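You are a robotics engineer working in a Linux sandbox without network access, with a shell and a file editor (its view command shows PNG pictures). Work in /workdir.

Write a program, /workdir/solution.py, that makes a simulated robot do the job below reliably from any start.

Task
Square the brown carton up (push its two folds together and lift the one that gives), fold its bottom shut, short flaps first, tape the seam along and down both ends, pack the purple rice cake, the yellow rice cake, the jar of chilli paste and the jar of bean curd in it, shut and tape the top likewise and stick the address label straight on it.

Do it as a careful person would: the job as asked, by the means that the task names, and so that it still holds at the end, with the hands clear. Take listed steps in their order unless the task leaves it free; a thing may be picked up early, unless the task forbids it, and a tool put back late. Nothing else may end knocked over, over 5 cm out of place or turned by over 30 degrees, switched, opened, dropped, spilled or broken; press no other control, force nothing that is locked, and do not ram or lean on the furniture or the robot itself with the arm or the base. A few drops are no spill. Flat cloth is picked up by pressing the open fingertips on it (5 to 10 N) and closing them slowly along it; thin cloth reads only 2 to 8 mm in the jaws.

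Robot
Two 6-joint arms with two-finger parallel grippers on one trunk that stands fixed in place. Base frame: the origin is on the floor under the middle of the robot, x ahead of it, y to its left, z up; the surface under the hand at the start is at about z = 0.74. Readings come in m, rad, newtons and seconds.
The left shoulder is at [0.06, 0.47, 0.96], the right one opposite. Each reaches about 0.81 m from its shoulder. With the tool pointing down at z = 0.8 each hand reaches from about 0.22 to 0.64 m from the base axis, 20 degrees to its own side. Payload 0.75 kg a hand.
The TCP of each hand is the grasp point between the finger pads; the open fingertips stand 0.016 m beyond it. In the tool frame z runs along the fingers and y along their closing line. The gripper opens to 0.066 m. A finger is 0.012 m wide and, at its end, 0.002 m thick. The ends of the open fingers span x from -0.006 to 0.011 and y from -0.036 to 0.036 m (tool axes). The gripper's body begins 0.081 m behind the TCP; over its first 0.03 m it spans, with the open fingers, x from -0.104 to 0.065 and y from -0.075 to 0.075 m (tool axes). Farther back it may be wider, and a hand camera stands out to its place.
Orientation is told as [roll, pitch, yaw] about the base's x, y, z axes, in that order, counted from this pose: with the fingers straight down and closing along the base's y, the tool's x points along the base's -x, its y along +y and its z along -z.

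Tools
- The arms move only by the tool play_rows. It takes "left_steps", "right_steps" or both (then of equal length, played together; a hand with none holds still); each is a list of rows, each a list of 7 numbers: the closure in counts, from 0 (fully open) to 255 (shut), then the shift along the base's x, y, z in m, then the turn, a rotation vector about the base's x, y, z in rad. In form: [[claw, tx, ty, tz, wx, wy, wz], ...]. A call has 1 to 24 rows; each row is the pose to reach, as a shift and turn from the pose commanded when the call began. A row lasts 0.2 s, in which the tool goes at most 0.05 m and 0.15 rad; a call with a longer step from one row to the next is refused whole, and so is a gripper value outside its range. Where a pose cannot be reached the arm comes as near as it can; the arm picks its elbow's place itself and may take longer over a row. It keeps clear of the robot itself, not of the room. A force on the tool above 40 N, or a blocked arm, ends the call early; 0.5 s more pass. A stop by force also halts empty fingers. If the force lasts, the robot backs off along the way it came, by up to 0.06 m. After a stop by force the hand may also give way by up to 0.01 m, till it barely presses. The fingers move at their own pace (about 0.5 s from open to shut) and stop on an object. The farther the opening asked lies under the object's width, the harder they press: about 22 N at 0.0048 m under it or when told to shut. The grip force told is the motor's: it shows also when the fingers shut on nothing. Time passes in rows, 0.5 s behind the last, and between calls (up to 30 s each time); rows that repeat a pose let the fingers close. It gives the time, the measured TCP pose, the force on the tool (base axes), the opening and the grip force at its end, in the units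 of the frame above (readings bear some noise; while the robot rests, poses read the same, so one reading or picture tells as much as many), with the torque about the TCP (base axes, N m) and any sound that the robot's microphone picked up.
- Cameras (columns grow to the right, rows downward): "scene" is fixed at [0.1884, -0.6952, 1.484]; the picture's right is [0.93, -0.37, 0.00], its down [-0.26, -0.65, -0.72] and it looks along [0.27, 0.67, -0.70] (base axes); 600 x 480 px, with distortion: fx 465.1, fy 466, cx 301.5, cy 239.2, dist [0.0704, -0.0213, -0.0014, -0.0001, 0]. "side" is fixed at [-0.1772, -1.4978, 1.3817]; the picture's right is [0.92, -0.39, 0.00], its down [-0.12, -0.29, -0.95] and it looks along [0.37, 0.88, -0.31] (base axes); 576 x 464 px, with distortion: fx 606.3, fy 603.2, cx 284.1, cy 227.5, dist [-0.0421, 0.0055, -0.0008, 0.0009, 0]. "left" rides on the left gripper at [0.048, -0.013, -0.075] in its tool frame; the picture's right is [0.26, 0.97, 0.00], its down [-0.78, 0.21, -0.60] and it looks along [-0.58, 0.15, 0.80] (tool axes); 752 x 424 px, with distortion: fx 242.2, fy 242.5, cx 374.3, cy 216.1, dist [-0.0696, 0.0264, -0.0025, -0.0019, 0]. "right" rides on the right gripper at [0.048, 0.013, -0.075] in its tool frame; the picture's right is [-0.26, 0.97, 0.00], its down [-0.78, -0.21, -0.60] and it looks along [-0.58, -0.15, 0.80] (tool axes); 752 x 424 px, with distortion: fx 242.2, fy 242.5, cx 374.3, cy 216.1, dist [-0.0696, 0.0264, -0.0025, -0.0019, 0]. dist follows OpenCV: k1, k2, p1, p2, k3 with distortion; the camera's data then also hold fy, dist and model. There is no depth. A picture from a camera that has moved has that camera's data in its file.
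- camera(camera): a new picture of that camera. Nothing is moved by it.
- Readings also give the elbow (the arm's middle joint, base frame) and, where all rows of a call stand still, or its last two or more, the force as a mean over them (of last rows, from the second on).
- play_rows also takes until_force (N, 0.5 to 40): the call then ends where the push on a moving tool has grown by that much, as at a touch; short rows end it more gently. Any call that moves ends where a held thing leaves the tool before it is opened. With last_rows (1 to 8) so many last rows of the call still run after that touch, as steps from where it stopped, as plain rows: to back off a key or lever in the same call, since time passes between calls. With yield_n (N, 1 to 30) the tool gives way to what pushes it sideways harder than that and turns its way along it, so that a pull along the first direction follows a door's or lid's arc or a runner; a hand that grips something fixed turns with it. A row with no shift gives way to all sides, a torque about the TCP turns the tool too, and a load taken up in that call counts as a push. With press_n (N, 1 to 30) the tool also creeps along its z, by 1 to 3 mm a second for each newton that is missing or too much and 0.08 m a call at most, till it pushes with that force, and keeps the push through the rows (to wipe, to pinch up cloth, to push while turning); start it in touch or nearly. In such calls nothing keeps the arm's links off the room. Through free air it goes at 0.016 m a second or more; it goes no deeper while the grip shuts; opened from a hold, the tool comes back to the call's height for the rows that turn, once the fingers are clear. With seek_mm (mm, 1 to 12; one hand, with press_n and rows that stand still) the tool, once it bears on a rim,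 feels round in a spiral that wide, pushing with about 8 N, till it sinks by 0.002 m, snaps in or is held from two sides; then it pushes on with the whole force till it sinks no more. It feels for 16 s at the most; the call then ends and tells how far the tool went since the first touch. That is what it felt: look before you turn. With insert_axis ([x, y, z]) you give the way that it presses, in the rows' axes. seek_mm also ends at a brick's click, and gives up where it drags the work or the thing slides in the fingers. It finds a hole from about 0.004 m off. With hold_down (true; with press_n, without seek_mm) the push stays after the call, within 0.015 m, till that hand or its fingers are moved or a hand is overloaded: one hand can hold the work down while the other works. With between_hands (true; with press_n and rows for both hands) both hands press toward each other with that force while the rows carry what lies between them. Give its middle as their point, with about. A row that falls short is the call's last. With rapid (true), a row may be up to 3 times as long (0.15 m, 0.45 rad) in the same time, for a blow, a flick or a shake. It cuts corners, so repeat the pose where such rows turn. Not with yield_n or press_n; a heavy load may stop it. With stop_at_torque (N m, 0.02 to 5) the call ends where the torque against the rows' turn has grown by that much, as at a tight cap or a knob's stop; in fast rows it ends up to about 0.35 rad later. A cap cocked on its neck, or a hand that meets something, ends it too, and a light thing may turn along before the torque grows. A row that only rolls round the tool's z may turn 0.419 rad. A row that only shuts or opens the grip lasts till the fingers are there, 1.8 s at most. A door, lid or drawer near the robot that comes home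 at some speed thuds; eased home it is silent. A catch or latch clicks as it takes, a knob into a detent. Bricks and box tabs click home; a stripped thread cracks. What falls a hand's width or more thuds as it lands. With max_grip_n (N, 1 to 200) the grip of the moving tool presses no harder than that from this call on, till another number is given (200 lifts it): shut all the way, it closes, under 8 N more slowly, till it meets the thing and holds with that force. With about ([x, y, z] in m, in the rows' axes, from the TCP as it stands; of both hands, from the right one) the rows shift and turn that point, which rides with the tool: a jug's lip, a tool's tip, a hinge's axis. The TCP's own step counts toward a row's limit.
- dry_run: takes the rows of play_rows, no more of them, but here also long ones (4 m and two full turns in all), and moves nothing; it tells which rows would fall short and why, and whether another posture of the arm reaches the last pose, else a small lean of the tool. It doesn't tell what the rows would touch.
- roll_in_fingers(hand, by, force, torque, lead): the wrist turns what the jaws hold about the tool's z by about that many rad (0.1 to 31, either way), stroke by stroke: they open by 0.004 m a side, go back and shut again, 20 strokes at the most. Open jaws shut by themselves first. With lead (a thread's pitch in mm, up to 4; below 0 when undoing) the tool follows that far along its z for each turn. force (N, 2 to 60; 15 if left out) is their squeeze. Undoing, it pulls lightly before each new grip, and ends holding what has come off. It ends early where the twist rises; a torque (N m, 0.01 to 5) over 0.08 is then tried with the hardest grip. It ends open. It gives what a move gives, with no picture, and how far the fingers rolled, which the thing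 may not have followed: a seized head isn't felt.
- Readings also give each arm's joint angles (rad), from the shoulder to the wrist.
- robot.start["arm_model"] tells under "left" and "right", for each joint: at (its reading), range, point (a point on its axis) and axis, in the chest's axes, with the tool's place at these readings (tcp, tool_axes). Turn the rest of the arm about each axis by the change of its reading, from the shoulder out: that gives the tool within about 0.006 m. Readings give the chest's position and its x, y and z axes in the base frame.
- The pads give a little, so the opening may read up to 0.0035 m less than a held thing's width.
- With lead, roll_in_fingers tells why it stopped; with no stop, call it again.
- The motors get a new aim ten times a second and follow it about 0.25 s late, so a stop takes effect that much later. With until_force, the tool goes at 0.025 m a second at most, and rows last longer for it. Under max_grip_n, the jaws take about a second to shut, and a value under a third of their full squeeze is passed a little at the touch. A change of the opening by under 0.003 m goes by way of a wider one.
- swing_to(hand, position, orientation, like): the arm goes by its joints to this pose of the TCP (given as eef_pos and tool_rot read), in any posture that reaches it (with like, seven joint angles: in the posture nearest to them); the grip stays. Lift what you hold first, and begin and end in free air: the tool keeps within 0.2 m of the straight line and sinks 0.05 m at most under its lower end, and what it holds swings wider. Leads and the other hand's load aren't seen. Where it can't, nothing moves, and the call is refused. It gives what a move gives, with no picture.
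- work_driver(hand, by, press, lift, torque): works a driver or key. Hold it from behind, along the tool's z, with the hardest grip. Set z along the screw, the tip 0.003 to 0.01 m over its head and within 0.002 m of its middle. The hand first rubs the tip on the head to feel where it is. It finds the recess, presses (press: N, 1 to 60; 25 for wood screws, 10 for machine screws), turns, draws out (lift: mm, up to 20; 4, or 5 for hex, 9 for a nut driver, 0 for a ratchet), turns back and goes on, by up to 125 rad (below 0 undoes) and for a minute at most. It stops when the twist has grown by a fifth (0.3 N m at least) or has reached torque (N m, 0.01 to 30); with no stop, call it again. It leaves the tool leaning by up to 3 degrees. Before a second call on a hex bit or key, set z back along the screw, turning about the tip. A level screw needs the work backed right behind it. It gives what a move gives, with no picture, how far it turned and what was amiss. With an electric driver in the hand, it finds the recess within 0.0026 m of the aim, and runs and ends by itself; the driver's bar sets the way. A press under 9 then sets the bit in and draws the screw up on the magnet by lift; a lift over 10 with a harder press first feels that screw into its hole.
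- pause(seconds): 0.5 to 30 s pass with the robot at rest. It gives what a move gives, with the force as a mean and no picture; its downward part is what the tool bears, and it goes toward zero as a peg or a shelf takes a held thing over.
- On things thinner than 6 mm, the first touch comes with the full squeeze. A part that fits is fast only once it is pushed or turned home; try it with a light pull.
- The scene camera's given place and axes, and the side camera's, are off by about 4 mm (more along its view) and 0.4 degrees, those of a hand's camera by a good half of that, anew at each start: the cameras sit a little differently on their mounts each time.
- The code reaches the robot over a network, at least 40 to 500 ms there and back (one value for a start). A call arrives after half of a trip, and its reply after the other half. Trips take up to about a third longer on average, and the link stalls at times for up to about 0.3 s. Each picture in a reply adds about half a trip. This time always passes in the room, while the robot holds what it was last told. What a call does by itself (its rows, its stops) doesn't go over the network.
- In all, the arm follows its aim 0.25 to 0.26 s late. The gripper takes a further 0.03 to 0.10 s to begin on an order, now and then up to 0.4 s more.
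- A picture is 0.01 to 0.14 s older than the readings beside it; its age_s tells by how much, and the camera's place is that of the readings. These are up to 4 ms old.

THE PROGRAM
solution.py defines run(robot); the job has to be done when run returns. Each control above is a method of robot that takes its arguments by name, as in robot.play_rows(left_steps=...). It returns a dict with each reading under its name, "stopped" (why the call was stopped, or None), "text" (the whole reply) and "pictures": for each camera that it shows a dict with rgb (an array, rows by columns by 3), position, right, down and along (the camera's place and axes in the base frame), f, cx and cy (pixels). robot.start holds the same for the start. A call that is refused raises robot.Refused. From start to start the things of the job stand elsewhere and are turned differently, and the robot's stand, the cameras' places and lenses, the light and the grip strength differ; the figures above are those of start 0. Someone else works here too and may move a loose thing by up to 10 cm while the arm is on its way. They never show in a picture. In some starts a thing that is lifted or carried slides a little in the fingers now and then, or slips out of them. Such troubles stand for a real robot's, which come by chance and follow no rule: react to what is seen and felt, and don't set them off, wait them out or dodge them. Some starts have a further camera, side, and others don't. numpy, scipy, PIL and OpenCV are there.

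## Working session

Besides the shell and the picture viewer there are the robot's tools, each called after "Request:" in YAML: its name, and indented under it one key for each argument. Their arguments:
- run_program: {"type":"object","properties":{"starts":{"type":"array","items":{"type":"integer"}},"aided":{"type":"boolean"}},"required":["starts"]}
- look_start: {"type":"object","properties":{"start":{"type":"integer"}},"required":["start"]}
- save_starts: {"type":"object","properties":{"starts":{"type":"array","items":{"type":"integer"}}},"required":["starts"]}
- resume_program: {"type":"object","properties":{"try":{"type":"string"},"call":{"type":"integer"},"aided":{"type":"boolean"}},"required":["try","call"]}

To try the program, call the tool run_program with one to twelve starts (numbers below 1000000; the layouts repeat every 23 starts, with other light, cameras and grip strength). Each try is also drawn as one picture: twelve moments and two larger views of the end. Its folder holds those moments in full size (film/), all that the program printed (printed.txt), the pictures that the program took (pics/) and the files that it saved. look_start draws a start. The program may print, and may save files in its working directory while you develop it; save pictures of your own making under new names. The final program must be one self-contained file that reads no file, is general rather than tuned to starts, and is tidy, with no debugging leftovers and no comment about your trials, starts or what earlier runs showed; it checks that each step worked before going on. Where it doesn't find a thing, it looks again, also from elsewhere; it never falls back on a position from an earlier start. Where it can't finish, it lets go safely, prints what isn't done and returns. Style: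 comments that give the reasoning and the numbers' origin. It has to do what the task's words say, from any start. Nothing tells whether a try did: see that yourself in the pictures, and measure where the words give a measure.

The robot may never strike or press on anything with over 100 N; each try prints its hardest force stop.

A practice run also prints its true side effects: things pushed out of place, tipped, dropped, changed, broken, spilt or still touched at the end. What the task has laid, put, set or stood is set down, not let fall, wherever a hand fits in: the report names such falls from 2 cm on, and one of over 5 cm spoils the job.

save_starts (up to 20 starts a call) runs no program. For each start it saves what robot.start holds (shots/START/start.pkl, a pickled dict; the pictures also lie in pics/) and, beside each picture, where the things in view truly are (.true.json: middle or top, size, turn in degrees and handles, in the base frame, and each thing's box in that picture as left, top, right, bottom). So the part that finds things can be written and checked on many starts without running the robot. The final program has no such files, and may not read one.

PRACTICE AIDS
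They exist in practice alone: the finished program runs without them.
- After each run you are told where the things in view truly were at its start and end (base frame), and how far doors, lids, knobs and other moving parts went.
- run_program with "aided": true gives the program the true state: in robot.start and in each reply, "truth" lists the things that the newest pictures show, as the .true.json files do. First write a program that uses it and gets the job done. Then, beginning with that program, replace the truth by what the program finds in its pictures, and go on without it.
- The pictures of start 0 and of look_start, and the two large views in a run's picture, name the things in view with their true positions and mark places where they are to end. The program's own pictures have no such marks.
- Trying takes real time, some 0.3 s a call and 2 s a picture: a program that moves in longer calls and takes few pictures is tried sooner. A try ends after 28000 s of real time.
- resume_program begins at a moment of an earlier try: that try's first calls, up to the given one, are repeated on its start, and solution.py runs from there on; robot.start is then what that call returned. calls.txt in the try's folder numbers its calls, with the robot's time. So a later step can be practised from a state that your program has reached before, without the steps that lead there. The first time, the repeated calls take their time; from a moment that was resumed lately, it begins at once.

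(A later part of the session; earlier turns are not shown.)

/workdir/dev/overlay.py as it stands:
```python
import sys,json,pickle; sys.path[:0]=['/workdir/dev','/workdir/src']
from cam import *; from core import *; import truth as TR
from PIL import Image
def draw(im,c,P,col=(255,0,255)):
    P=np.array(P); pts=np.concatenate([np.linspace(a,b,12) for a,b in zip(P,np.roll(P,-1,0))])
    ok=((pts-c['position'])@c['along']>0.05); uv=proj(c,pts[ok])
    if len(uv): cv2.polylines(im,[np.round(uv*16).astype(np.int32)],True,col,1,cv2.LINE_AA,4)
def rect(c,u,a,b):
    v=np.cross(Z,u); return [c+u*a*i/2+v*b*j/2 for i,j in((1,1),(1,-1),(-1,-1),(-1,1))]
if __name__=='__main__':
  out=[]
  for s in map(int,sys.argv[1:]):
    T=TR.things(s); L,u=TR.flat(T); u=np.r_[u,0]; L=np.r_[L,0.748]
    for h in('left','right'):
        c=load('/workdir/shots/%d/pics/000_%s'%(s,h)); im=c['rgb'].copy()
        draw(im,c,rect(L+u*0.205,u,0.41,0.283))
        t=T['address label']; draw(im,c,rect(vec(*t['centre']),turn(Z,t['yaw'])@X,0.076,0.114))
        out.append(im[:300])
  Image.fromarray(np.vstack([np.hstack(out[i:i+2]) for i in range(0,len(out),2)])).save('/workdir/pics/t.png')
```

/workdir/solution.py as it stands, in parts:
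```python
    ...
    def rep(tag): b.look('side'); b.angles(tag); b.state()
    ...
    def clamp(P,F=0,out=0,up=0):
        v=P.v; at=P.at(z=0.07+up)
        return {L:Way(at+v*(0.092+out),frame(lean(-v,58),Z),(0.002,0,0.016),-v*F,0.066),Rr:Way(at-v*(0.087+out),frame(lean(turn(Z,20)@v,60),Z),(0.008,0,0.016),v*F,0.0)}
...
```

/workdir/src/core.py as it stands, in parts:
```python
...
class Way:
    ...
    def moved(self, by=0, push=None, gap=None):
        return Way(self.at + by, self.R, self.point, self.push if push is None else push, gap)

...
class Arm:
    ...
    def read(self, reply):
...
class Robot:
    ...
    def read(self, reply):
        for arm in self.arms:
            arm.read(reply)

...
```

```bash
cd /workdir && for f in src/square.py src/flip.py src/fold.py src/tape.py src/over.py src/pack.py dev/dbg.py dev/dry.py dev/res.sh dev/last.sh dev/vis.py dev/truth.py; do echo "#### $f"; cat $f; done
```

```text
#### src/square.py
from room import *
CORNER = vec(-0.006, 0, 0.016)

def crack(b, L, u, rise=0.0055):
    left, right = b.arms
    Rf = L + u * (LENGTH + WIDTH)
    RL, RR = frame(lean(u, 12), -u), frame(lean(-u, 15), u)
    b.go({left: [Way(L - u * 0.012 + Z * h, RL, CORNER, gap=0.03) for h in (0.1, 0.01)],
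          right: [Way(Rf + u * 0.012 + Z * h, RR, CORNER, gap=0.03) for h in (0.1, 0.01)]})
    b.touch({left: -Z, right: -Z}, 0.03); b.state('table')
    z0 = right.point(CORNER)[2]
    b.go({right: Way(right.goal.at * vec(1, 1, 0) + Z * (z0 + rise), RR, CORNER)}, within=0.001); b.state('raised')
    b.move({left: left.goal.moved(push=-Z * 3)})
    for _ in range(15):
        b.move({left: left.goal.moved(u * 0.003), right: right.goal.moved(-u * 0.003)})
        lag = (left.goal.at - left.point(CORNER) + right.point(CORNER) - right.goal.at) @ u
        if right.force @ u > 4 and lag > 0.01: break
    b.state('closed')
    A, B = left.point(CORNER), right.point(CORNER)
    span = np.linalg.norm(A - B); print('span', span, B[2] - z0)
    for F, h in ((7, 0), (9, 0.02), (14, 0.035), (19, 0.045)):
        b.move({left: Way(A, RL, CORNER, u * F - Z * 4), right: Way(B + Z * h - u * h * h / 0.5, RR, CORNER, -u * F)}, step=0.01)
        b.state(F); print(np.linalg.norm(left.point(CORNER) - right.point(CORNER)) - span)
    return A, B

HEEL = vec(0.006, 0, 0.016)

def raise_up(b, A, B, u):
    left, right = b.arms
    RR = right.goal.R
    heel = left.point(HEEL) + Z * 0.001
    pivot = B - u * WIDTH - Z * 0.006

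    def stop(theta, slide):
        tilt = np.interp(theta, [40, 80], [12, 50])
        back = 0.012 * (cos_sin(12)[0] - cos_sin(tilt)[0])
        return Way(heel + u * (slide + back), frame(lean(u, tilt), -u), HEEL, u * 4)

    def fold(theta, slide, hold, drive=1.5):
        c, s = cos_sin(theta); radial, along = u * c + Z * s, Z * c - u * s
        return Way(pivot + u * slide + radial * WIDTH, RR, CORNER, along * drive - radial * hold)

    for theta, slide in ((28, 0), (40, 0.0), (48, 0.04), (56, 0.08), (66, 0.10), (76, 0.10), (88, 0.10)):
        b.move({left: stop(theta, slide), right: fold(theta, slide, 4)}, step=0.01); b.state(theta)
    b.look('side'); b.angles()
    slide = (left.point(HEEL) - left.goal.at) @ u + 0.10
    b.move({right: fold(92, slide, 7)})
    b.go({left: [left.goal.moved(-u * 0.02 + Z * 0.01, push=Z * 0), left.goal.moved(-u * 0.07 + Z * 0.08, push=Z * 0),
                 Way(left.goal.at - u * 0.19 + Z * 0.17, frame(lean(u, 40), -u), HEEL)]})
    b.move({right: [fold(theta, slide, hold) for theta, hold in ((100, 7), (110, 5), (120, 4), (128, 3), (132, 2.5))]}, step=0.01)
    b.state(132)
    b.touch({right: -Z}, 0.03); b.state('limit')
    b.look('side'); b.angles('over')
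    pivot = right.point(CORNER) - u * slide - (u * cos_sin(135)[0] + Z * cos_sin(135)[1]) * WIDTH
    print('pivot', pivot + u * slide)
    b.move({right: [fold(theta, slide, 2, 0.5) for theta in (125, 115, 105, 95, 89)]}, step=0.01); b.state(89)
    b.go({right: right.goal.moved(Z * 0.03 + u * 0.01, push=Z * 0)})
    b.look('side'); b.angles('released')
    return (pivot + u * (slide - LENGTH / 2)) * vec(1, 1, 0) + Z * TABLE
#### src/flip.py
from square import *

def path(*steps):
    """[{arm: way point}, ...] as {arm: [way points]}."""
    return {arm: [step[arm] for step in steps] for arm in steps[0]}

def stand_up(b, centre, u, end, end_u):
    v = np.cross(Z, u)
    grip = centre * vec(1, 1, 0) + Z * (TABLE + 0.095) - v * 0.122

    def ways(at, u, pitch, gap=None, back=0):
        v = np.cross(Z, u)
        R = frame(lean(v, pitch), -v)
        return {arm: Way(at - u * arm.side * LENGTH / 2 - R[:, 2] * back, R, gap=gap) for arm in b.arms}

    b.go_by_joints(ways(grip + Z * 0.12 - v * 0.02, u, 48, 0.04, 0.04))
    b.go(path(ways(grip, u, 48, 0.04, 0.045), ways(grip, u, 48, 0.04)), within=0.002)
    b.move(ways(grip, u, 48, 0.0), hold=5, max_grip_n=3)
    b.move(path(*[ways((grip + (end - grip) * t) * vec(1, 1, 0) + Z * (TABLE + h), unit(u + (end_u - u) * t), pitch)
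                  for t, h, pitch in ((0.1, 0.15, 48), (0.3, 0.22, 48), (0.7, 0.28, 40), (1, 0.29, 25), (1, 0.285, 11))]), step=0.02)
    b.move(ways(end + Z * 0.264, end_u, 11), step=0.01)
    b.move(ways(end + Z * 0.264, end_u, 11, 0.03), hold=2, max_grip_n=200)
    b.go(ways(end + Z * 0.264, end_u, 20, 0.03, 0.05))
#### src/fold.py
from flip import *

def turn_carton(b, top, u, end, end_u):
    right = b.right
    def way(t, up=0.0, gap=None):
        a = turn(Z, wrap(heading(end_u) - heading(u)) * t) @ u
        return Way(top + (end - top) * t + a * 0.03 - np.cross(Z, a) * WIDTH / 2 + Z * (FLAP - 0.022 + up), frame(lean(-a, 0), a), gap=gap)
    b.go_by_joints({right: way(0, 0.06, 0.04)})
    b.go({right: way(0)}, within=0.002)
    b.grip(right, 0.0)
    b.move({right: [way(t) for t in np.linspace(0, 1, 9)]}, step=0.02)
    b.grip(right, 0.04)
    b.go({right: way(1, 0.06)})

def fold_long(b, top, u, rep):
    v = np.cross(Z, u)
    def way(arm, x, h, H=0, V=0, tilt=44):
        i = -v * arm.side
        return Way(top + i * (x - WIDTH / 2 - 0.002) + Z * (h + 0.002), frame(lean(i, tilt), Z), vec(0.008, 0, 0.016), i * H - Z * V, gap=0.06)
    b.go_by_joints({arm: way(arm, -0.025, 0.1, 0, 0, 50) for arm in b.arms})
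    b.go({arm: way(arm, -0.02, 0.065) for arm in b.arms}, within=0.002); rep('ready')
    for step in ((0, 0.065, 1, 0), (0.018, 0.063, 4, 1), (0.033, 0.057, 4, 1.5), (0.047, 0.047, 3, 2.5), (0.058, 0.033, 2, 3.5), (0.064, 0.017, 1, 4), (0.066, 0.0, 0, 6)):
        if not b.move({arm: way(arm, *step) for arm in b.arms}, step=0.01): return
        rep(step); b.state('   ')
        if np.linalg.norm(b.left.force) > 20: return
#### src/tape.py
from fold import *

# The gun's frame: x from the handle to the roller, y toward the blade, z up as it lies; origin in the middle of its outline.
ROLLER, ROLLER_RADIUS = vec(0.1415, -0.0505, 0), 0.012

def gun_grip(tilt=34, along=-0.047):
    """The TCP and the tool's axes in the gun's frame."""
    return vec(along, -0.0175, 0), frame(lean(X, tilt), X)

def gun_way(grip, at, d, psi, push=(0, 0, 0)):
    c, s = cos_sin(psi)
    x, y = -(d * s + Z * c), Z * s - d * c
    G = np.column_stack([x, y, np.cross(x, y)])
    p, R = grip
    return Way(at, G @ R, R.T @ (ROLLER - p), push)

def take_gun(b, centre, yaw):
    right = b.right
    p, R = gun_grip()
    G = turn(Z, yaw)
    at = centre + G @ p
    for extra in (0, 2, -2, 4, -4, 6, -6, 8, -8, 10, -10):
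        axes = turn(Z, extra) @ G @ R
        if all(any(q[4] > 0 for q in right.ik(at + Z * h, axes, 0.06)) for h in (0, 0.045)):
            break
    above = Way(at + Z * 0.045, axes, gap=0.06)
    q = right.posture(above)
    high = q + np.radians([0, -25, -20, 0, 15, 0])
    b.go_by_joints({right: Way(*right.fk(high)[:2], gap=0.06)})
    b.go_by_joints({right: above})
    b.go({right: Way(at, axes)}, within=0.002)
    b.grip(right, 0.0, max_grip_n=200)
    right.load = (4.5, R.T @ (vec(0.035, -0.01, 0) - p))
    b.go({right: Way(at + Z * 0.045, axes)}, step=0.015)

    for q in (high, np.radians([-5, -12, 115, 80, 50, -70])):
        b.go_by_joints({right: Way(*right.fk(q)[:2])})
    return p, R
#### src/over.py
from tape import *

def turn_over(b, centre, u, end, end_u, rep=None):
    """Turn the carton from its top flaps onto its bottom."""
    left, right = b.arms
    grip = 0.085

    def ways(t, force=9.0, out=0.0, up=0.0):
        c, s = cos_sin(180 * t)
        along = unit(u + (end_u - u) * t)
        along = turn(Z, (-10 - heading(along)) * s) @ along
        v = np.cross(Z, along)
        at = centre + (end - centre) * t + Z * (np.interp(t, [0, 1], [HEIGHT + FLAP - grip, grip]) + up)
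        pitch = 42 * c
        R = turn(v, -20 - 180 * t) @ frame(lean(-v, 90 - pitch), Z)
        half = WIDTH / 2 + 0.002 + out
        return {left: Way(at + v * (half + 0.007 * abs(cos_sin(pitch)[1])), R, (0.002, 0, 0.016), -v * force, FULL_OPENING),
                right: Way(at - v * half, frame(lean(turn(Z, 20) @ v, 60), Z), (0.008, 0, 0.016), v * force, 0.0)}

    b.go_by_joints({left: Way(vec(0.33, 0.2, 1.05), DOWN)})
    b.go_by_joints(ways(0, 0, 0.04, 0.1)); rep('above')
    b.go(ways(0, 0, 0.015), within=0.002)
    b.move(ways(0), step=0.005); rep('clamped')
    for ts in ((0, 0.05, 0.1), (0.2, 0.3), (0.4, 0.5), (0.6, 0.7, 0.8), (0.9, 1)):
        b.move(path(*[ways(t, up=0.03 + 0.065 * cos_sin(180 * t)[1] ** 0.5) for t in ts]), step=0.015); rep(ts[-1])
    b.move(ways(1, up=-0.002), step=0.008); rep('down')
    b.go(path(ways(1, 0, 0.02), ways(1, 0, 0.04, 0.04)))
#### src/pack.py
from over import *

def spread(b, centre, u, rep):
    v = np.cross(Z, u)
    def way(arm, angle, force=0.0, up=0.0):
        out = v * arm.side
        c, s = cos_sin(angle)
        at = centre - u * 0.03 + out * (WIDTH / 2 - 0.002) + Z * (HEIGHT + up) + (Z * c + out * s) * 0.06
        return Way(at, frame(lean(u if arm is b.left else turn(Z, 20) @ u, 25), -u), FINGERTIP, (out * c - Z * s) * force, 0.0)
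#### dev/dbg.py
"""development helpers: Robot with truth and printing"""
import sys; sys.path.insert(0,'/workdir/src')
from room import *
import pickle, os
np.set_printoptions(precision=3, suppress=True, linewidth=200)
DRY=bool(os.environ.get('DRY'))
class Dev(Robot):
    def __init__(self, robot):
        self.truth={}; self.t=0
        resumed='left_eef_pos' not in robot.start or robot.start['time']>0
        if 'left_eef_pos' not in robot.start:
            robot.start=dict(robot.pause(seconds=0.5))
        Robot.__init__(self, robot, Room()); self.take(robot.start); self.t=robot.start['time']
        if resumed: self.restore()
        else: self.states={}
    def take(self,r):
        for t in r.get('truth') or []: self.truth[t['name'].replace('brown carton ','')]=t
    def read(self,r):
        if DRY: self.t+=r['dt']; return
        Robot.read(self,r); self.t=r['time']; self.text=r['text']
    def report(self,r): print('   !',r['time'],(r['stopped'] or r['text'].split('time:')[0])[:330], [np.degrees(a.q).round() for a in self.arms])
    def report_route(self,arm,miss):
        if miss>0.003: print('   route of %s short by %.0f mm, t=%.0f'%(arm.name,miss*1e3,self.t))
    def move(self,paths,**k):
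        ok=Robot.move(self,paths,**k)
        if DRY:
            for a in paths: a.p,a.R,a.q=a.goal.p,a.goal.R,a.q_goal; a.width=a.gap
        return ok
    def look(self,*cams):
        if DRY: return
        self.truth={}
        for cam in cams:
            r=self.robot.camera(camera=cam); self.take(r)
        return r['pictures'][cam]
    def state(self,tag=''):
        print(tag,'t=%.0f'%self.t,' | '.join('%s e%s F%s w%.0f'%(a.name[0],np.round((a.point(a.goal.point)-a.goal.at)*1e3).astype(int),np.round(a.force).astype(int),a.width*1e3) for a in self.arms))
    def angles(self,tag=''):
        t=self.truth
        print(tag,' '.join('%s=%.0f'%(''.join(w[0] for w in k.split()),v['now']) for k,v in sorted(t.items()) if 'now' in v),[(t[k]['centre'],t[k]['yaw'],t[k]['tilt']) for k in ('brown carton','red tape gun') if k in t])
    def mark(self,name,**extra):
        """save the program's state so that a resumed run can go on from the last call"""
        print('MARK',name,'t=%.1f'%self.t)
        extra['truth']=dict(self.truth)
        if DRY: return
        self.states[name]=(self.t,[dict(a.__dict__) for a in self.arms],extra); pickle.dump(self.states,open('states.pkl','wb'))
    def restore(self):
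        run,name=open('/workdir/dev/resume.txt').read().split()[:2]
        self.states=pickle.load(open('/workdir/%s/states.pkl'%run,'rb')); t,arms,self.extra=self.states[name]
        for a,d in zip(self.arms,arms): a.__dict__.update(d)
        self.truth=dict(self.extra.get('truth',self.truth))
def true_gun(b,grip0,top=None,d=None):
    """the gun's true pose and the grip that it implies, from the truth"""
    if DRY: return grip0
    g=b.truth['red tape gun']; c=vec(*g['centre']); h=vec(*g['handles'][0])-c; a=b.right
    def pose(x): return rot(x[:3])@a.R@grip0[1].T@rot(Y*x[3])
    def f(x):
        G=pose(x)
        return np.r_[(G@vec(-0.093,-0.0175,0)-h)/0.0006,(np.degrees(np.arccos(G[2,2]))-g['tilt'])/0.4,wrap(heading(G[:,0])-g['yaw'])*np.hypot(*G[:2,0])/0.4,x[:3]/0.04,x[3]/0.5]
    r=least_squares(f,np.zeros(4)); G=pose(r.x); p,R=G.T@(a.p-c),G.T@a.R
    rl=c+G@vec(0.1415,-0.0505,0)
    if top is not None: rl=np.array([d,np.cross(Z,d),Z])@(rl-top)
    print('gun: phi %.0f'%np.degrees(np.arctan2(R[0,2],-R[2,2])),'roller',rl,'psi %.0f'%(np.degrees(np.arctan2(-G[:,0]@d,-G[2,0])) if top is not None else 0),'tilt',g['tilt'],end=' ')
    return p,R
#### dev/dry.py
#!/usr/bin/env python3
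"""dry run of solution.py from the mark in resume.txt: kinematics only"""
import os,sys,pickle,traceback; os.environ['DRY']='1'; sys.path[:0]=['/workdir','/workdir/dev']
class Fake:
    def __init__(s):
        s.start=pickle.load(open('/workdir/shots/16/start.pkl','rb')); s.start['time']=1
    def play_rows(s,**k): return dict(stopped=None,text='',dt=0.7+0.2*len(k.get('left_steps') or k.get('right_steps')))
    def pause(s,seconds): return dict(stopped=None,text='',dt=seconds)
import solution, io, contextlib
out=io.StringIO()
try:
    with contextlib.redirect_stdout(out): solution.run(Fake())
    print('dry ok',out.getvalue()[-int(sys.argv[1]) if sys.argv[1:] else -150:])
except Exception as e:
    print(out.getvalue()[-300:]); print(*[('%s:%d'%(os.path.basename(f.filename),f.lineno)) for f in traceback.extract_tb(e.__traceback__)],repr(e))
#### dev/res.sh
#!/bin/bash
# res.sh RUNNUMBER MARK -> writes resume.txt, prints the call to resume from
d=$(cd /workdir; ls -d runs/$1_* | head -1); echo "$d $2" > /workdir/dev/resume.txt
python3 - <<P
import sys,pickle; sys.path.insert(0,'/workdir/src')
t=pickle.load(open('/workdir/$d/states.pkl','rb'))['$2'][0]
c=[l.split() for l in open('/workdir/$d/calls.txt') if l[0].isdigit()]
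c=[l for l in c if l[3]!='camera']
print('$d', min(c,key=lambda l:abs(float(l[1])-t))[:4], t)
P
#### dev/last.sh
#!/bin/bash
# usage: last.sh N [montage args]  -> montage of the last N pictures of the newest run
d=$(ls -d /workdir/runs/* | sort -t/ -k4 -n | tail -1); n=$1; shift
/workdir/dev/m.py -g 0.75 "$@" $(ls $d/pics/*.png | sort -V | grep -v '/000_' | tail -$n)
#### dev/vis.py
import sys,json,glob,pickle; sys.path[:0]=['/workdir/dev','/workdir/src']
from sight import *; from truth import things,flat
import cam
from PIL import Image
np.set_printoptions(precision=3,suppress=True,linewidth=200)
PAL=np.array([[0,0,0],[255,255,255],[0,140,0],[150,100,50],[255,240,170],[255,120,0],[255,255,0],[255,0,0],[160,0,200],[0,255,200]],np.uint8)
def start_views(s):
    st=pickle.load(open('/workdir/shots/%d/start.pkl'%s,'rb')); V={}
    for k,p in st['pictures'].items(): V[k]=View(p,colour_cast(p['rgb']),Arm(k,st) if k in('left','right') else None)
    return V
def run_view(path,cast=None):
    p=cam.load(path); name=path.split('_')[-1].split('.')[0]; arm=None
    if name in('left','right'):
        st=pickle.load(open('/workdir/shots/0/start.pkl','rb')); arm=ARMS.setdefault(name,Arm(name,st)); c=st['pictures'][name]
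        A0=np.array([c['right'],c['down'],c['along']]); a0=Arm(name,st); A=np.array([p['right'],p['down'],p['along']])
        arm.R=A.T@A0@a0.R; arm.p=p['position']+A.T@A0@(a0.p-c['position'])
    return View(p,colour_cast(p['rgb']) if cast is None else cast,arm)
ARMS={}
def draw(view,parts=None,outline=None,classes=False,error=None):
    im=PAL[view.colour] if classes else (255*(view.rgb/255)**0.75).astype(np.uint8)
    if parts is not None:
        m=(view if error is None else view.corrected(error)).silhouette(parts); im[m&~grow(m,-1)]=(0,255,255)
    if outline is not None:
        for (x,y),s in zip(*outline[1:]): im[y,x]=(255,0,255) if s else (0,0,255)
    return im
def sheet(ims,c=3,s=1,o='/workdir/pics/t.png'):
    ims=[cv2.resize(i,None,fx=s,fy=s,interpolation=cv2.INTER_AREA if s<1 else cv2.INTER_NEAREST) for i in ims]
    h=max(i.shape[0] for i in ims); w=max(i.shape[1] for i in ims); r=-(-len(ims)//c); W=np.zeros((h*r,w*c,3),np.uint8)
    for k,i in enumerate(ims): W[k//c*h:k//c*h+i.shape[0],k%c*w:k%c*w+i.shape[1]]=i
    Image.fromarray(W).save(o); print(W.shape)
#### dev/truth.py
import json,glob,numpy as np
def things(s):
    T={}
    for f in glob.glob('/workdir/shots/%d/pics/*.true.json'%s):
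        d=json.load(open(f))
        for t in (d if isinstance(d,list) else d.get('things',d)): T[t['name'].replace('brown carton ','')]=t
    return T
def flat(T):
    """left fold (xy) and u of the flat carton"""
    for k,off in (('brown carton',0.12),('back wall',0.29),('left wall',0.085),('right wall',0.325)):
        if k in T:
            t=T[k]
            if 'yaw' in t: a=np.radians(t['yaw']); u=np.array([np.cos(a),np.sin(a)])
            else: u=np.array([-t['axis'][1],t['axis'][0]]); u=u/np.linalg.norm(u)
            return np.array(t['centre'][:2])-u*off,u
```

```bash
cd /workdir && ls runs | tail -8; cat runs/056_start16/solution.py; echo ------; cat runs/057*/printed.txt | cut -c1-260
```

```text
050_start16
051_start16
052_start16
053_start16
054_start16
055_start16
056_start16
057_start16
import sys; sys.path.insert(0,'/workdir/dev')
from dbg import *
from over import *
def carton(b):
    t=b.truth; c=t['brown carton']; u=turn(Z,c['yaw'])@X; u=u*np.sign(u[0]); v=turn(Z,92)@u
    return Place(*(vec(*c['centre'])+v*0.087)[:2],heading(u)+1)
def run(robot):
    b=Dev(robot); L,Rr=b.arms; room=b.room
    def rep(tag): b.look('side'); b.angles(tag); b.state()
    P=carton(b); u,v=P.u,P.v; goods={}
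    for name in ('jar of bean curd','jar of chilli paste','purple rice cake','yellow rice cake'):
        t=b.truth[name]; goods[name]=Place(*t['centre'][:2],t['yaw']+90); room.put(name,(jar_shape if 'jar' in name else cake_shape)(goods[name]))
    room.put('feeder',[Place(0.541,0.285,0).box((0.12,0.11,0.075))]); room.put('gun',[Place(0.43,-0.42,10).box((0.31,0.125,0.058))])
    room.put('carton',carton_shape(P,UPRIGHT,(0,0),(0,0)))
    def grasp(name):
        g=goods[name]; jar='jar' in name; best=None
        for yaw in (np.arange(-120,61,15) if jar else (g.yaw,g.yaw+180)):
            pitch=30 if jar else 15; h=turn(Z,yaw)@X; w=Way(g.at(z=0.041 if jar else 0.022),frame(lean(h,pitch),-h),gap=0.066)
            try: c=min(room.clearance(L,L.posture(w.moved(Z*k),0.2),0.066,[name]) for k in (0,0.03,0.06,0.1))
            except Failed: continue
            score=min(c,0.02)-abs(wrap(yaw-heading(g.centre-L.shoulder)))*1e-5
            if best is None or score>best[0]: best=(score,w)
        print(name,'clear %.3f'%best[0]); return best[1]
    def pick(name):
        w=grasp(name); b.travel({L:w.moved(Z*0.08,gap=0.066)}); b.look('left'); b.go({L:w.moved(Z*0.04)},within=0.002); b.look('left'); b.state('pre'); print(L.bias); b.move({L:w}); b.state('at'); b.grip(L,0.0); b.state(name)
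        room.drop(name); L.load=(2.2,Z*0); pts=(jar_shape if 'jar' in name else cake_shape)(goods[name])[0][::5]; L.carried=np.c_[(pts-w.p)@w.R,np.zeros(len(pts))]
        b.go({L:w.moved(Z*0.05)},step=0.02); return w
    def free(): L.load=(0,Z*0); L.carried=np.zeros((0,4))
    w=pick('purple rice cake'); G=Place(0.33,0.42,-10); w=Way(G.at(z=0.024),frame(lean(G.u,15),-G.u)); b.travel({L:w.moved(Z*0.04)}); b.move({L:w},step=0.01); free(); b.grip(L,0.066); b.go({L:w.moved(Z*0.06)})
    goods['purple rice cake']=G; room.put('purple rice cake',cake_shape(G))
    def sp(arm,angle,force=0.0,up=0.0):
        out=v*arm.side; c,s=cos_sin(angle)
        at=P.at(-0.035,arm.side*(WIDTH/2-0.002),HEIGHT+up)+(Z*c+out*s)*0.068
        return Way(at,frame(lean(-out,8),-out),(-0.004,0,0.016),(out*c-Z*s)*force,0.0)
    rep('moved'); P=carton(b)
    b.travel({a:sp(a,-10,0,0.06) for a in b.arms})
    b.go({a:sp(a,-10) for a in b.arms},within=0.003); rep('in')
    b.move({a:[sp(a,k,2) for k in (0,20,40,60)] for a in b.arms},step=0.01,hold=10); rep('out')
    b.go({a:[sp(a,30,0,0.02),sp(a,30,0,0.05)] for a in b.arms}); room.put('carton',carton_shape(P,UPRIGHT,(0,0),(-35,-35)))
    b.travel({Rr:Way(vec(0.3,-0.4,1.03),DOWN)}); rep('spread')
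    P=carton(b); u,v=P.u,P.v
    for name,side in (('jar of chilli paste',-1),('jar of bean curd',1),('yellow rice cake',-1),('purple rice cake',1)):
        jar='jar' in name; room.put('carton',carton_shape(P,UPRIGHT,(0,0),(-35,-35))); pick(name)
        if jar: R=turn(Z,side*20)@frame(lean(u,30),-u); end=P.at(0.068,side*0.031,0.007+0.041+0.003)
        else: R=turn(u,side*13)@frame(lean(u,15),-u); end=P.at(-0.03,side*0.029,0.007+0.022+0.006)
        high=Way(P.at(-0.02,0,0.245),frame(lean(u,30 if jar else 22),-u))
        b.travel({L:high}); b.look('left')
        b.go({L:Way(end-u*0.025*jar+Z*0.12,R)},within=0.003); b.look('left')
        b.move({L:[Way(end-u*0.01*jar+Z*0.04,R),Way(end,R)]+([] if jar else [Way(end+u*0.03,R)])},step=0.01); rep('down'); b.look('left')
        free(); b.grip(L,0.062)
        b.move({L:[Way(L.goal.at-u*0.01+Z*0.04,R),Way(end-u*0.025*jar+Z*0.12,R),high]},step=0.02); b.look('left'); print([(k[:9],P.local(vec(*t['centre'])),t.get('tilt')) for k,t in b.truth.items() if k==name])
        b.look('side'); P=carton(b); u,v=P.u,P.v
    b.travel({L:Way(vec(0.33,0.25,1.03),DOWN,gap=0.066)}); b.look('scene'); print([(k[:9],P.local(vec(*t['centre'])),t.get('tilt')) for k,t in b.truth.items() if 'jar' in k or 'cake' in k]); rep('packed')
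    b.mark('packed',P=P)
------
   ! 467.6 stopped in row 3 (left hand): the arm was blocked; the commanded pose is now the measured one [array([25., 54., 62., 60., 77., 63.]), array([ 37.,  30., 128., 127.,  45.,  20.])]
Traceback (most recent call last):
  File "solution.py", line 16, in run
    b.travel(clamp(P,0,0.07,0.01)); b.go(clamp(P,0,0.012)); b.move(clamp(P,9),step=0.005); b.move(path(*[clamp(P.toward(G,t),9) for t in (0.5,1)]),step=0.01); b.go(clamp(G,0,0.07,0.01)); rep('shifted')
                                                                                                                                                               ~~~~^^^^^^^^^^^^^^^^^^^^^^
  File "/workdir/src/core.py", line 278, in go
    if not self.move(paths, **options):
           ~~~~~~~~~^^^^^^^^^^^^^^^^^^
  File "/workdir/dev/dbg.py", line 25, in move
    ok=Robot.move(self,paths,**k)
  File "/workdir/src/core.py", line 239, in move
    plans = {arm: arm.plan(ways[arm][1:] + ways[arm][-1:] * hold) for arm in paths}
                  ~~~~~~~~^^^^^^^^^^^^^^^^^^^^^^^^^^^^^^^^^^^^^^^
  File "/workdir/src/core.py", line 208, in plan
    raise Failed("the %s hand cannot reach %s" % (self.name, np.round(way.p, 3)))
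core.Failed: the left hand cannot reach [0.503 0.086 0.823]
```

```bash
cd /workdir && for r in 038 047 051; do echo "#### $r"; cat runs/${r}_*/solution.py; done; cat dev/layouts.py | head -30
```

```text
#### 038
import sys; sys.path.insert(0,'/workdir/dev')
from dbg import *
from flip import *
def run(robot):
    b=Dev(robot); b.look('scene','side'); L,Rr=b.arms
    c=b.truth['brown carton']; u=turn(Z,c['yaw'])@X; v=np.cross(Z,u)
    for a in b.arms: a.adrift=True
    b.go({b.right: b.right.goal.moved(Z*0.03+u*0.03), b.left:b.left.goal.moved(Z*0.01)})
    stand_up(b,vec(*c['centre']),u,vec(0.38,-0.08,TABLE),-Y)
    b.look('side'); c=b.truth['brown carton']; u=turn(Z,c['yaw'])@X; v=np.cross(Z,u)
    top=vec(*c['centre'])+v*WIDTH/2+Z*0.0555; print('top',top)
    b.mark('upside')
    def rep(tag):
        b.look('side'); b.angles('%s t%.0f'%(tag,b.t)); b.state('   ')
    def short(a,ang,r=0.06,F=0):
        i=u*a.side; c,s=cos_sin(ang); n=Z*s-i*c
        return Way(top-Z*0.004-i*LENGTH/2+(i*s+Z*c)*r+n*0.003, frame(lean(i,np.interp(ang,[60,150],[32,3])),i), vec(np.interp(ang,[60,120],[0.008,-0.006]),0,0.016),-n*F,gap=0.01)
    b.go_by_joints({a:short(a,-25).moved(Z*0.06-u*a.side*0.02,gap=0.01) for a in b.arms})
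    b.go({a:short(a,-20) for a in b.arms},within=0.002); rep('ready')
    s=-10
    for e in (150,170):
        b.move({a:[short(a,t,F=3) for t in np.arange(s,e+1,10)] for a in b.arms},step=0.02); rep(('fold',e)); s=70
        if e==150: robot.pause(seconds=3); rep('held')
        b.move({a:[short(a,t) for t in np.arange(e,59,-10)] for a in b.arms},step=0.02); rep('back')
    b.mark('shorts',top=top,u=u)
    c=b.truth['brown carton']; u=turn(Z,c['yaw'])@X; v=np.cross(Z,u)
    top=vec(*c['centre'])+v*WIDTH/2+Z*0.0555
    def long(a,ang,r=0.065,F=0):
        i=v*a.side; c,s=cos_sin(ang)
        return Way(top-u*a.side*0.03-i*WIDTH/2+(i*s+Z*c)*r+(Z*s*0.003-i*c*0.008), frame(lean(u*a.side,40),Z), vec(0.0,0,0.016),(i*c-Z*s)*F,gap=0.0)
    b.go({a:[a.goal.moved(Z*0.085-u*a.side*0.02), long(a,-20).moved(Z*0.05,gap=0), long(a,-20)] for a in b.arms},within=0.002); rep('ready')
    s=-20
    for e in (15,30,45,60,75,90):
        if not b.move({a:[long(a,t) for t in np.arange(s,e+1,5)] for a in b.arms},step=0.02): return
        rep(('fold',e)); s=e
        if abs(L.force[0])>15: return
    b.move({a:long(a,90,F=5) for a in b.arms}); rep('pressed')
    b.mark('longs',top=top,u=u)
#### 047
import sys; sys.path.insert(0,'/workdir/dev')
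from dbg import *
from tape import *
def run(robot):
    b=Dev(robot); L,Rr=b.arms
    def where():
        b.look('side'); c=b.truth['brown carton']; u=turn(Z,c['yaw'])@X
        return vec(*c['centre'])+np.cross(Z,u)*WIDTH/2+Z*0.0555,u
    def rep(tag):
        b.look('side'); t=b.truth; print(tag,'t%.0f'%b.t,[(t[k]['centre'],t[k]['yaw'],t[k]['tilt']) for k in ('brown carton',) if k in t]); b.state('   ')
        return true_gun(b,grip)
    top,u=where(); v=np.cross(Z,u); robot.pause(seconds=3)
    b.go({a:[a.goal.moved(Z*0.02,push=Z*0), a.goal.moved(Z*0.06+v*a.side*0.03,push=Z*0), a.goal.moved(Z*0.07+v*a.side*0.1,push=Z*0)] for a in b.arms})
    grip=take_gun(b,vec(0.424,-0.427,0.769),10); grip=gun_grip(52)
    top,u=where(); v=np.cross(Z,u); d=-u
    def W(x,z,psi,Fd=0,Fz=0): return gun_way(grip,top+d*x+Z*z,d,psi,d*Fd-Z*Fz)
    def hold(h,F): return Way(top+d*0.08+Z*(h+0.002),frame(lean(-d,36),Z),vec(0.008,0,0.016),-Z*F,gap=0.066)
    b.go_by_joints({L:hold(0.08,0).moved(v*0.05),Rr:W(-0.18,-0.03,0).moved(-v*0.12)}); b.go({L:hold(0.06,0)},within=0.002)
    b.move({L:[hold(0.03,5),hold(0.003,10)]},step=0.01)
    b.go({Rr:[W(-0.17,-0.04,0),W(-0.16,-0.05,-20)]},within=0.002); grip=rep('near')
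    b.go({Rr:W(-0.15,-0.05,-20)},within=0.002); grip=rep('near'); print(top)
    b.mark('ready',top=top,u=u,grip=grip)
    b.move({Rr:[W(-0.138,-0.05,-20),W(-0.136,-0.05,-20,6)]},step=0.005,hold=1)
    b.move({Rr:[W(-0.136,0.0,-10,4),W(-0.133,0.015,0,3)]},step=0.01); pass
    b.move({Rr:[W(-0.12,0.02,10,2,2),W(-0.11,0.013,15,2,8)]},step=0.01); pass
    b.move({Rr:W(-0.04,0.013,30,2,8)},step=0.012)
    def side(h,F,x=-0.02): return Way(top+d*x+v*0.055+Z*(h+0.002),frame(lean(unit(-v-d*0.6),36),Z),vec(0.008,0,0.016),-Z*F,gap=0.066)
    b.go({L:[hold(0.05,0),hold(0.08,0).moved(v*0.15)]})
    b.move({Rr:[W(0.06,0.013,50,1,8)]},step=0.012); pass
    b.go_by_joints({L:side(0.06,0).moved(v*0.05)}); b.go({L:side(0.02,0)}); b.move({L:side(0,12)},step=0.01)
    b.move({Rr:[W(0.12,0.013,60,1,7)]},step=0.012)
    b.mark('edge',top=top,u=u,grip=grip)
    b.move({Rr:[W(0.124+0.012*cos_sin(a)[1],0.001+0.012*cos_sin(a)[0],60,-5*cos_sin(a)[1],6*cos_sin(a)[0]) for a in (30,60,90)]},step=0.01)
    b.move({Rr:W(0.136,-0.05,60,-5,1)},step=0.01); b.look('right')
    for psi in (45,35,25):
        b.move({Rr:W(0.136,-0.05,psi,-5,0)},step=0.01); b.look('right')
    b.move({Rr:[W(0.17,-0.05,25),W(0.18,0.05,25)]},step=0.01); rep('away'); b.mark('taped',top=top,u=u,grip=grip)
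    b.go({Rr:W(0.1,0.1,25).moved(-v*0.25),L:side(0.08,0)})
    b.go_by_joints({L:Way(top+d*0.2+v*0.1+Z*0.02,frame(lean(-v,10),-u))}); b.look('left','right','side')
    b.go_by_joints({L:Way(top+d*0.2+v*0.03+Z*0.0,frame(lean(u,25),-u))}); b.look('left')
#### 051
import sys; sys.path.insert(0,'/workdir/dev')
from dbg import *
from tape import *
def run(robot):
    b=Dev(robot); L,Rr=b.arms
    top,u,grip=[b.extra[k] for k in ('top','u','grip')]; v=np.cross(Z,u); d=-u
    def W(x,z,psi,Fd=0,Fz=0): return gun_way(grip,top+d*x+Z*z,d,psi,d*Fd-Z*Fz)
    b.look('side'); grip=true_gun(b,grip,top,d)
    b.move({Rr:[W(0.128,0.008,55,-2,2),W(0.134,-0.005,55,-7,2),W(0.134,-0.05,55,-8,1)]},step=0.006); b.look('side'); true_gun(b,grip,top,d); b.state()
    b.move({Rr:[W(0.134,-0.05,35,-7,0),W(0.17,-0.05,35),W(0.18,0.05,35)]},step=0.01)
    b.go({Rr:W(0.1,0.1,25).moved(-v*0.25),L:L.goal.moved(Z*0.08,push=Z*0)})
    b.go_by_joints({L:Way(top+d*0.2+v*0.0+Z*0.03,frame(lean(u,15),-u))}); b.look('left')
    # gun back
    p,R=gun_grip(); G=turn(Z,10); at=vec(0.424,-0.427,0.769)+G@p
    above=Way(at+Z*0.09,G@R); q=Rr.posture(Way(at+Z*0.045,G@R))
    b.go_by_joints({Rr:Way(*Rr.fk(np.radians([-5,-12,115,80,50,-70]))[:2])})
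    b.go_by_joints({Rr:Way(*Rr.fk(q+np.radians([0,-25,-20,0,15,0]))[:2])})
    b.go_by_joints({Rr:above}); b.look('side'); b.angles('above')
    b.move({Rr:Way(at,G@R)},step=0.01); Rr.load=(0,Z*0); b.look('side'); b.angles('down'); b.state()
    b.grip(Rr,0.06); b.go({Rr:Way(at+Z*0.045,G@R)}); b.go_by_joints({Rr:Way(*Rr.fk(q+np.radians([0,-25,-20,0,15,0]))[:2])})
    b.look('side'); b.angles('gun back')
    c=b.truth['brown carton']; u=turn(Z,c['yaw'])@X; v=np.cross(Z,u); C=(vec(*c['centre'])+v*WIDTH/2)*vec(1,1,0)
    b.mark('gunback',C=C,u=u)
    def clamp(a,x,z,out=0,F=0):
        i=-v*a.side; toward=i if a is L else turn(Z,30)@i
        return Way(C+u*x+Z*z-i*(0.087+out),frame(lean(toward,45 if a is L else 50),Z),vec(0.008,0,0.016),i*F,gap=0)
    b.go_by_joints({a:clamp(a,-0.10,0.99,0.05) for a in b.arms})
    b.go({a:clamp(a,-0.10,0.845,0.012) for a in b.arms},within=0.002)
    b.move({a:clamp(a,-0.10,0.845,0,7) for a in b.arms},step=0.005); b.look('side'); b.angles('clamped'); b.state()
    for x,z in ((-0.08,0.90),(-0.04,0.96),(0.03,1.0),(0.03,0.96)):
        b.move({a:clamp(a,x,z,0,7) for a in b.arms},step=0.012); b.look('side'); b.angles(z); b.state()
    b.go({a:[clamp(a,0.025,0.962,0.02),clamp(a,-0.03,1.0,0.03)] for a in b.arms}); b.look('side'); b.angles('lying')
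    b.mark('lying',C=C,u=u)
import sys,json,pickle; sys.path[:0]=['/workdir/dev','/workdir/src']
from core import *; import truth as TR
from overlay import rect
from PIL import Image
S=300
def px(P): P=np.atleast_2d(P); return np.round(np.c_[(0.55-P[:,1])*S,(0.85-P[:,0])*S]*16).astype(np.int32)
def gun_polys(t):
    c=vec(*t['centre']); u=turn(Z,t['yaw'])@X; v=np.cross(Z,u)
    return c,u,v
tiles=[]
for s in range(23):
    T=TR.things(s); im=np.full((int(0.75*S),int(1.25*S),3),255,np.uint8)
    def poly(P,col): cv2.polylines(im,[px(np.array(P))],True,col,1,cv2.LINE_AA,4)
    L,u=TR.flat(T); u=np.r_[u,0]; L=np.r_[L,0]
    poly(rect(L+u*0.205,u,0.41,0.283),(160,100,0)); poly(rect(L+u*0.205,u,0.41,0.111),(160,100,0))
    for k,t in T.items():
        if k in('purple rice cake','yellow rice cake','label feeder','red tape gun','address label') or 'leaflet' in k:
            poly(rect(vec(*t['centre']),turn(Z,t['yaw'])@X,*t['size'][:2]),{'p':(150,0,200),'y':(200,180,0),'r':(255,0,0)}.get(k[0],(0,0,0)))
        if k.startswith('jar'): cv2.circle(im,tuple(px(t['centre'])[0]),int(0.026*S*16),(255,0,0) if 'chil' in k else (200,180,0),1,cv2.LINE_AA,4)
    poly(rect(vec(0.40,-0.11,0),-Y,0.24,0.17),(0,180,0))
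    cv2.putText(im,str(s),(5,20),0,0.6,(0,0,0)); im[-1]=0; im[:,-1]=0; tiles.append(im)
    print(s,L[:2].round(3),round(heading(u)),[k for k in T if 'flap' not in k and 'wall' not in k and k not in('purple rice cake','yellow rice cake','jar of chilli paste','jar of bean curd','address label','label feeder','inside','brown carton')], T.get('red tape gun',{}).get('centre'),T.get('red tape gun',{}).get('yaw'))
tiles.append(tiles[0]*0)
Image.fromarray(np.vstack([np.hstack(tiles[i:i+4]) for i in range(0,24,4)])).save('/workdir/pics/t.png')
```

View /workdir/start0/pics/000_scene.png

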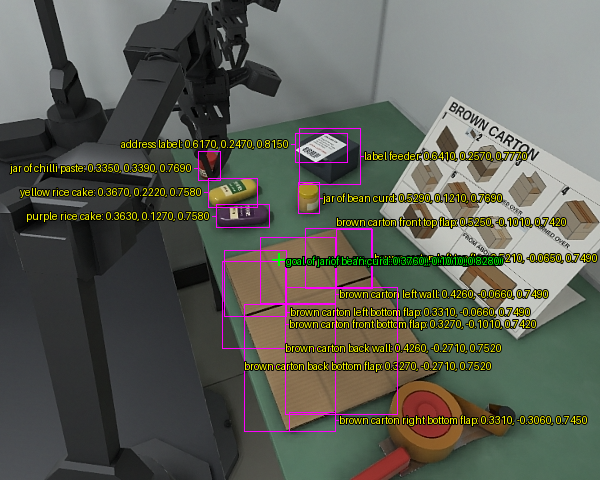

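```bash
cd /workdir && python3 dev/layouts.py | cut -c1-140
```

```text
0 [0.426 0.019] -90 [] None None
1 [0.519 0.102] -104 [] None None
2 [0.391 0.048] -88 ['red tape gun'] [0.474, -0.486, 0.769] -4.0
3 [0.46  0.105] -90 [] None None
4 [0.292 0.086] -79 [] None None
5 [0.486 0.076] -91 [] None None
6 [0.487 0.011] -92 [] None None
7 [0.356 0.028] -92 [] None None
8 [0.459 0.031] -77 [] None None
9 [0.322 0.034] -75 [] None None
10 [0.288 0.068] -91 [] None None
11 [0.319 0.105] -72 [] None None
12 [0.255 0.038] -84 [] None None
13 [0.426 0.105] -83 [] None None
14 [0.382 0.02 ] -96 [] None None
15 [0.468 0.041] -100 [] None None
16 [0.41  0.105] -90 [] None None
17 [0.376 0.103] -89 [] None None
18 [0.451 0.033] -93 [] None None
19 [0.389 0.054] -77 [] None None
20 [0.506 0.128] -106 [] None None
21 [0.449 0.034] -87 [] None None
22 [0.395 0.046] -76 [] None None
```

View /workdir/pics/t.png

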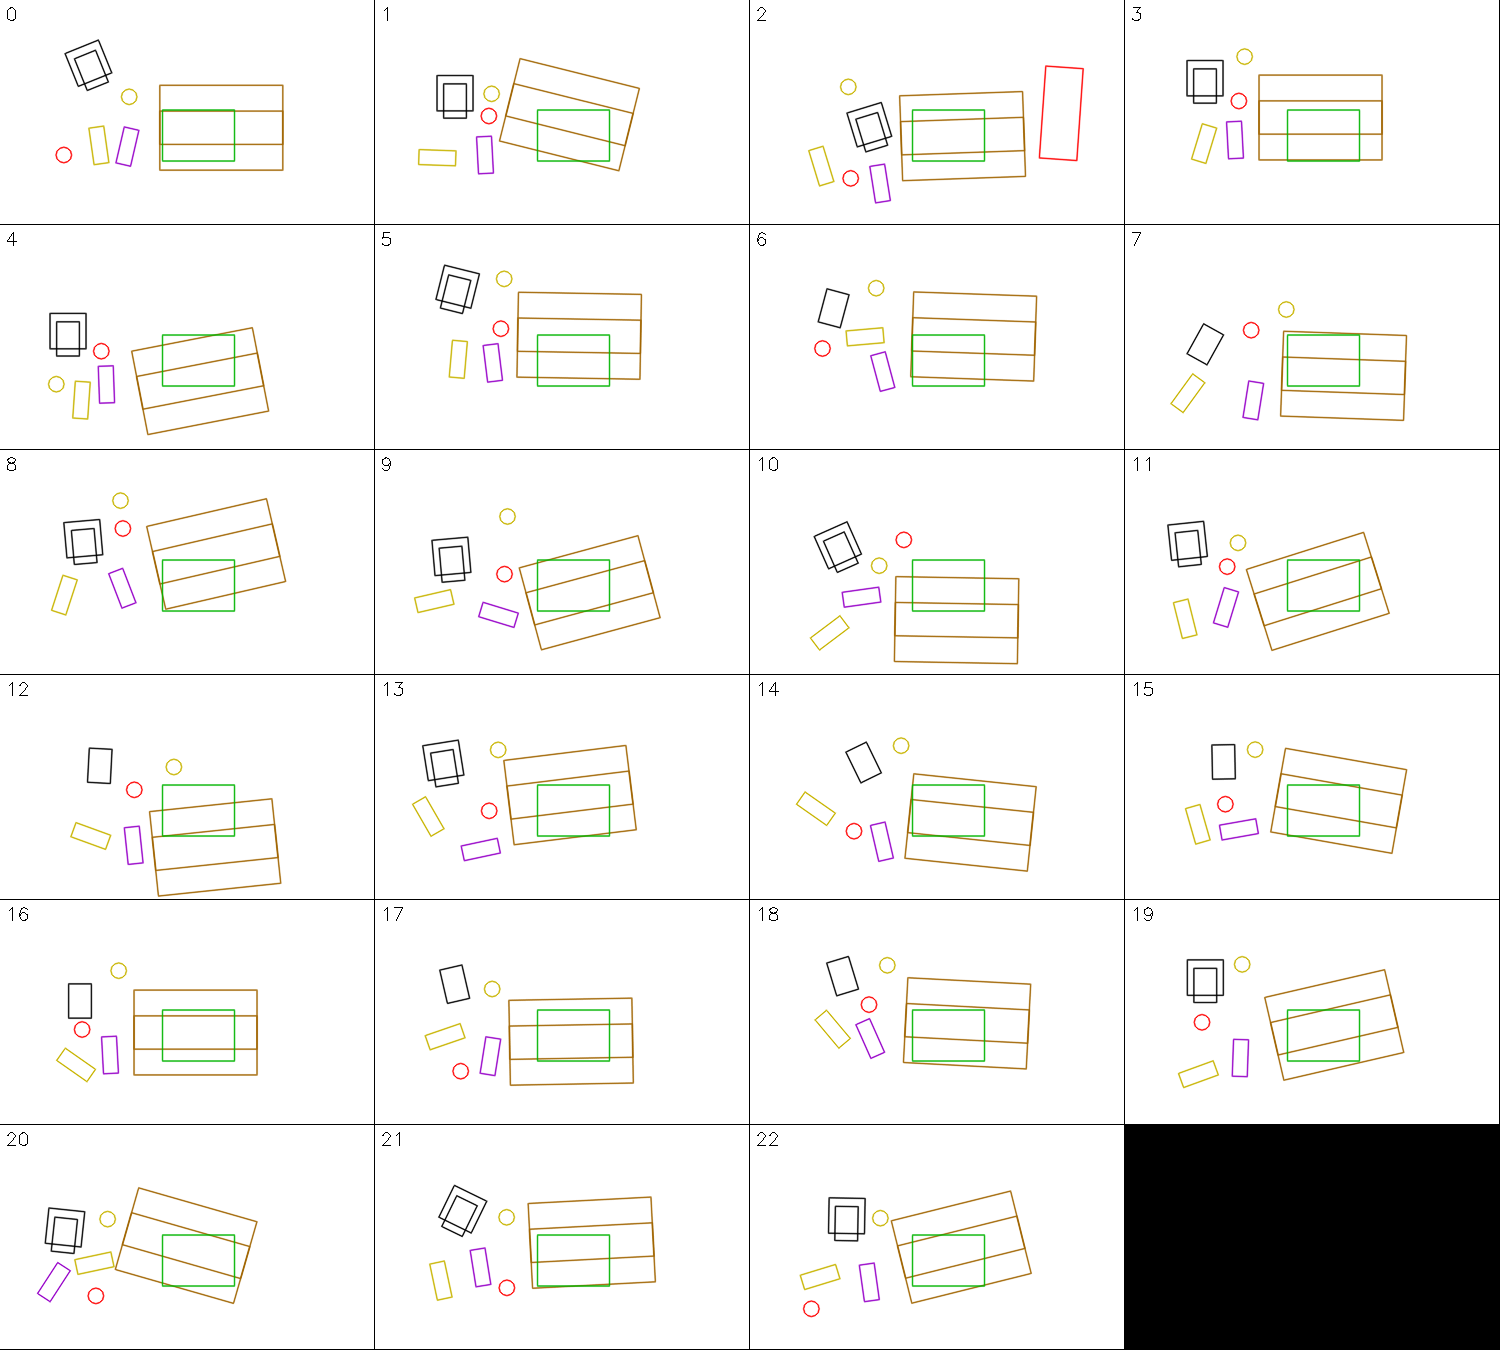

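```bash
cd /workdir && python3 - <<'E'
s=open('solution.py').read()
s=s.replace("b.go(clamp(G,0,0.07,0.01)); rep('shifted')","b.go(clamp(G,0,0.01,0)); b.go(clamp(G.moved(-0.05),0,0.07,0.01)); rep('shifted')")
open('solution.py','w').write(s)
E
python3 dev/dry.py 100
```

```text
dry ok .769], 10.0, 0)]
 t=150 l e[0 0 0] F[ 3 -2  1] w66 | r e[0 0 0] F[-1  0  0] w60
MARK sealed t=149.9
```

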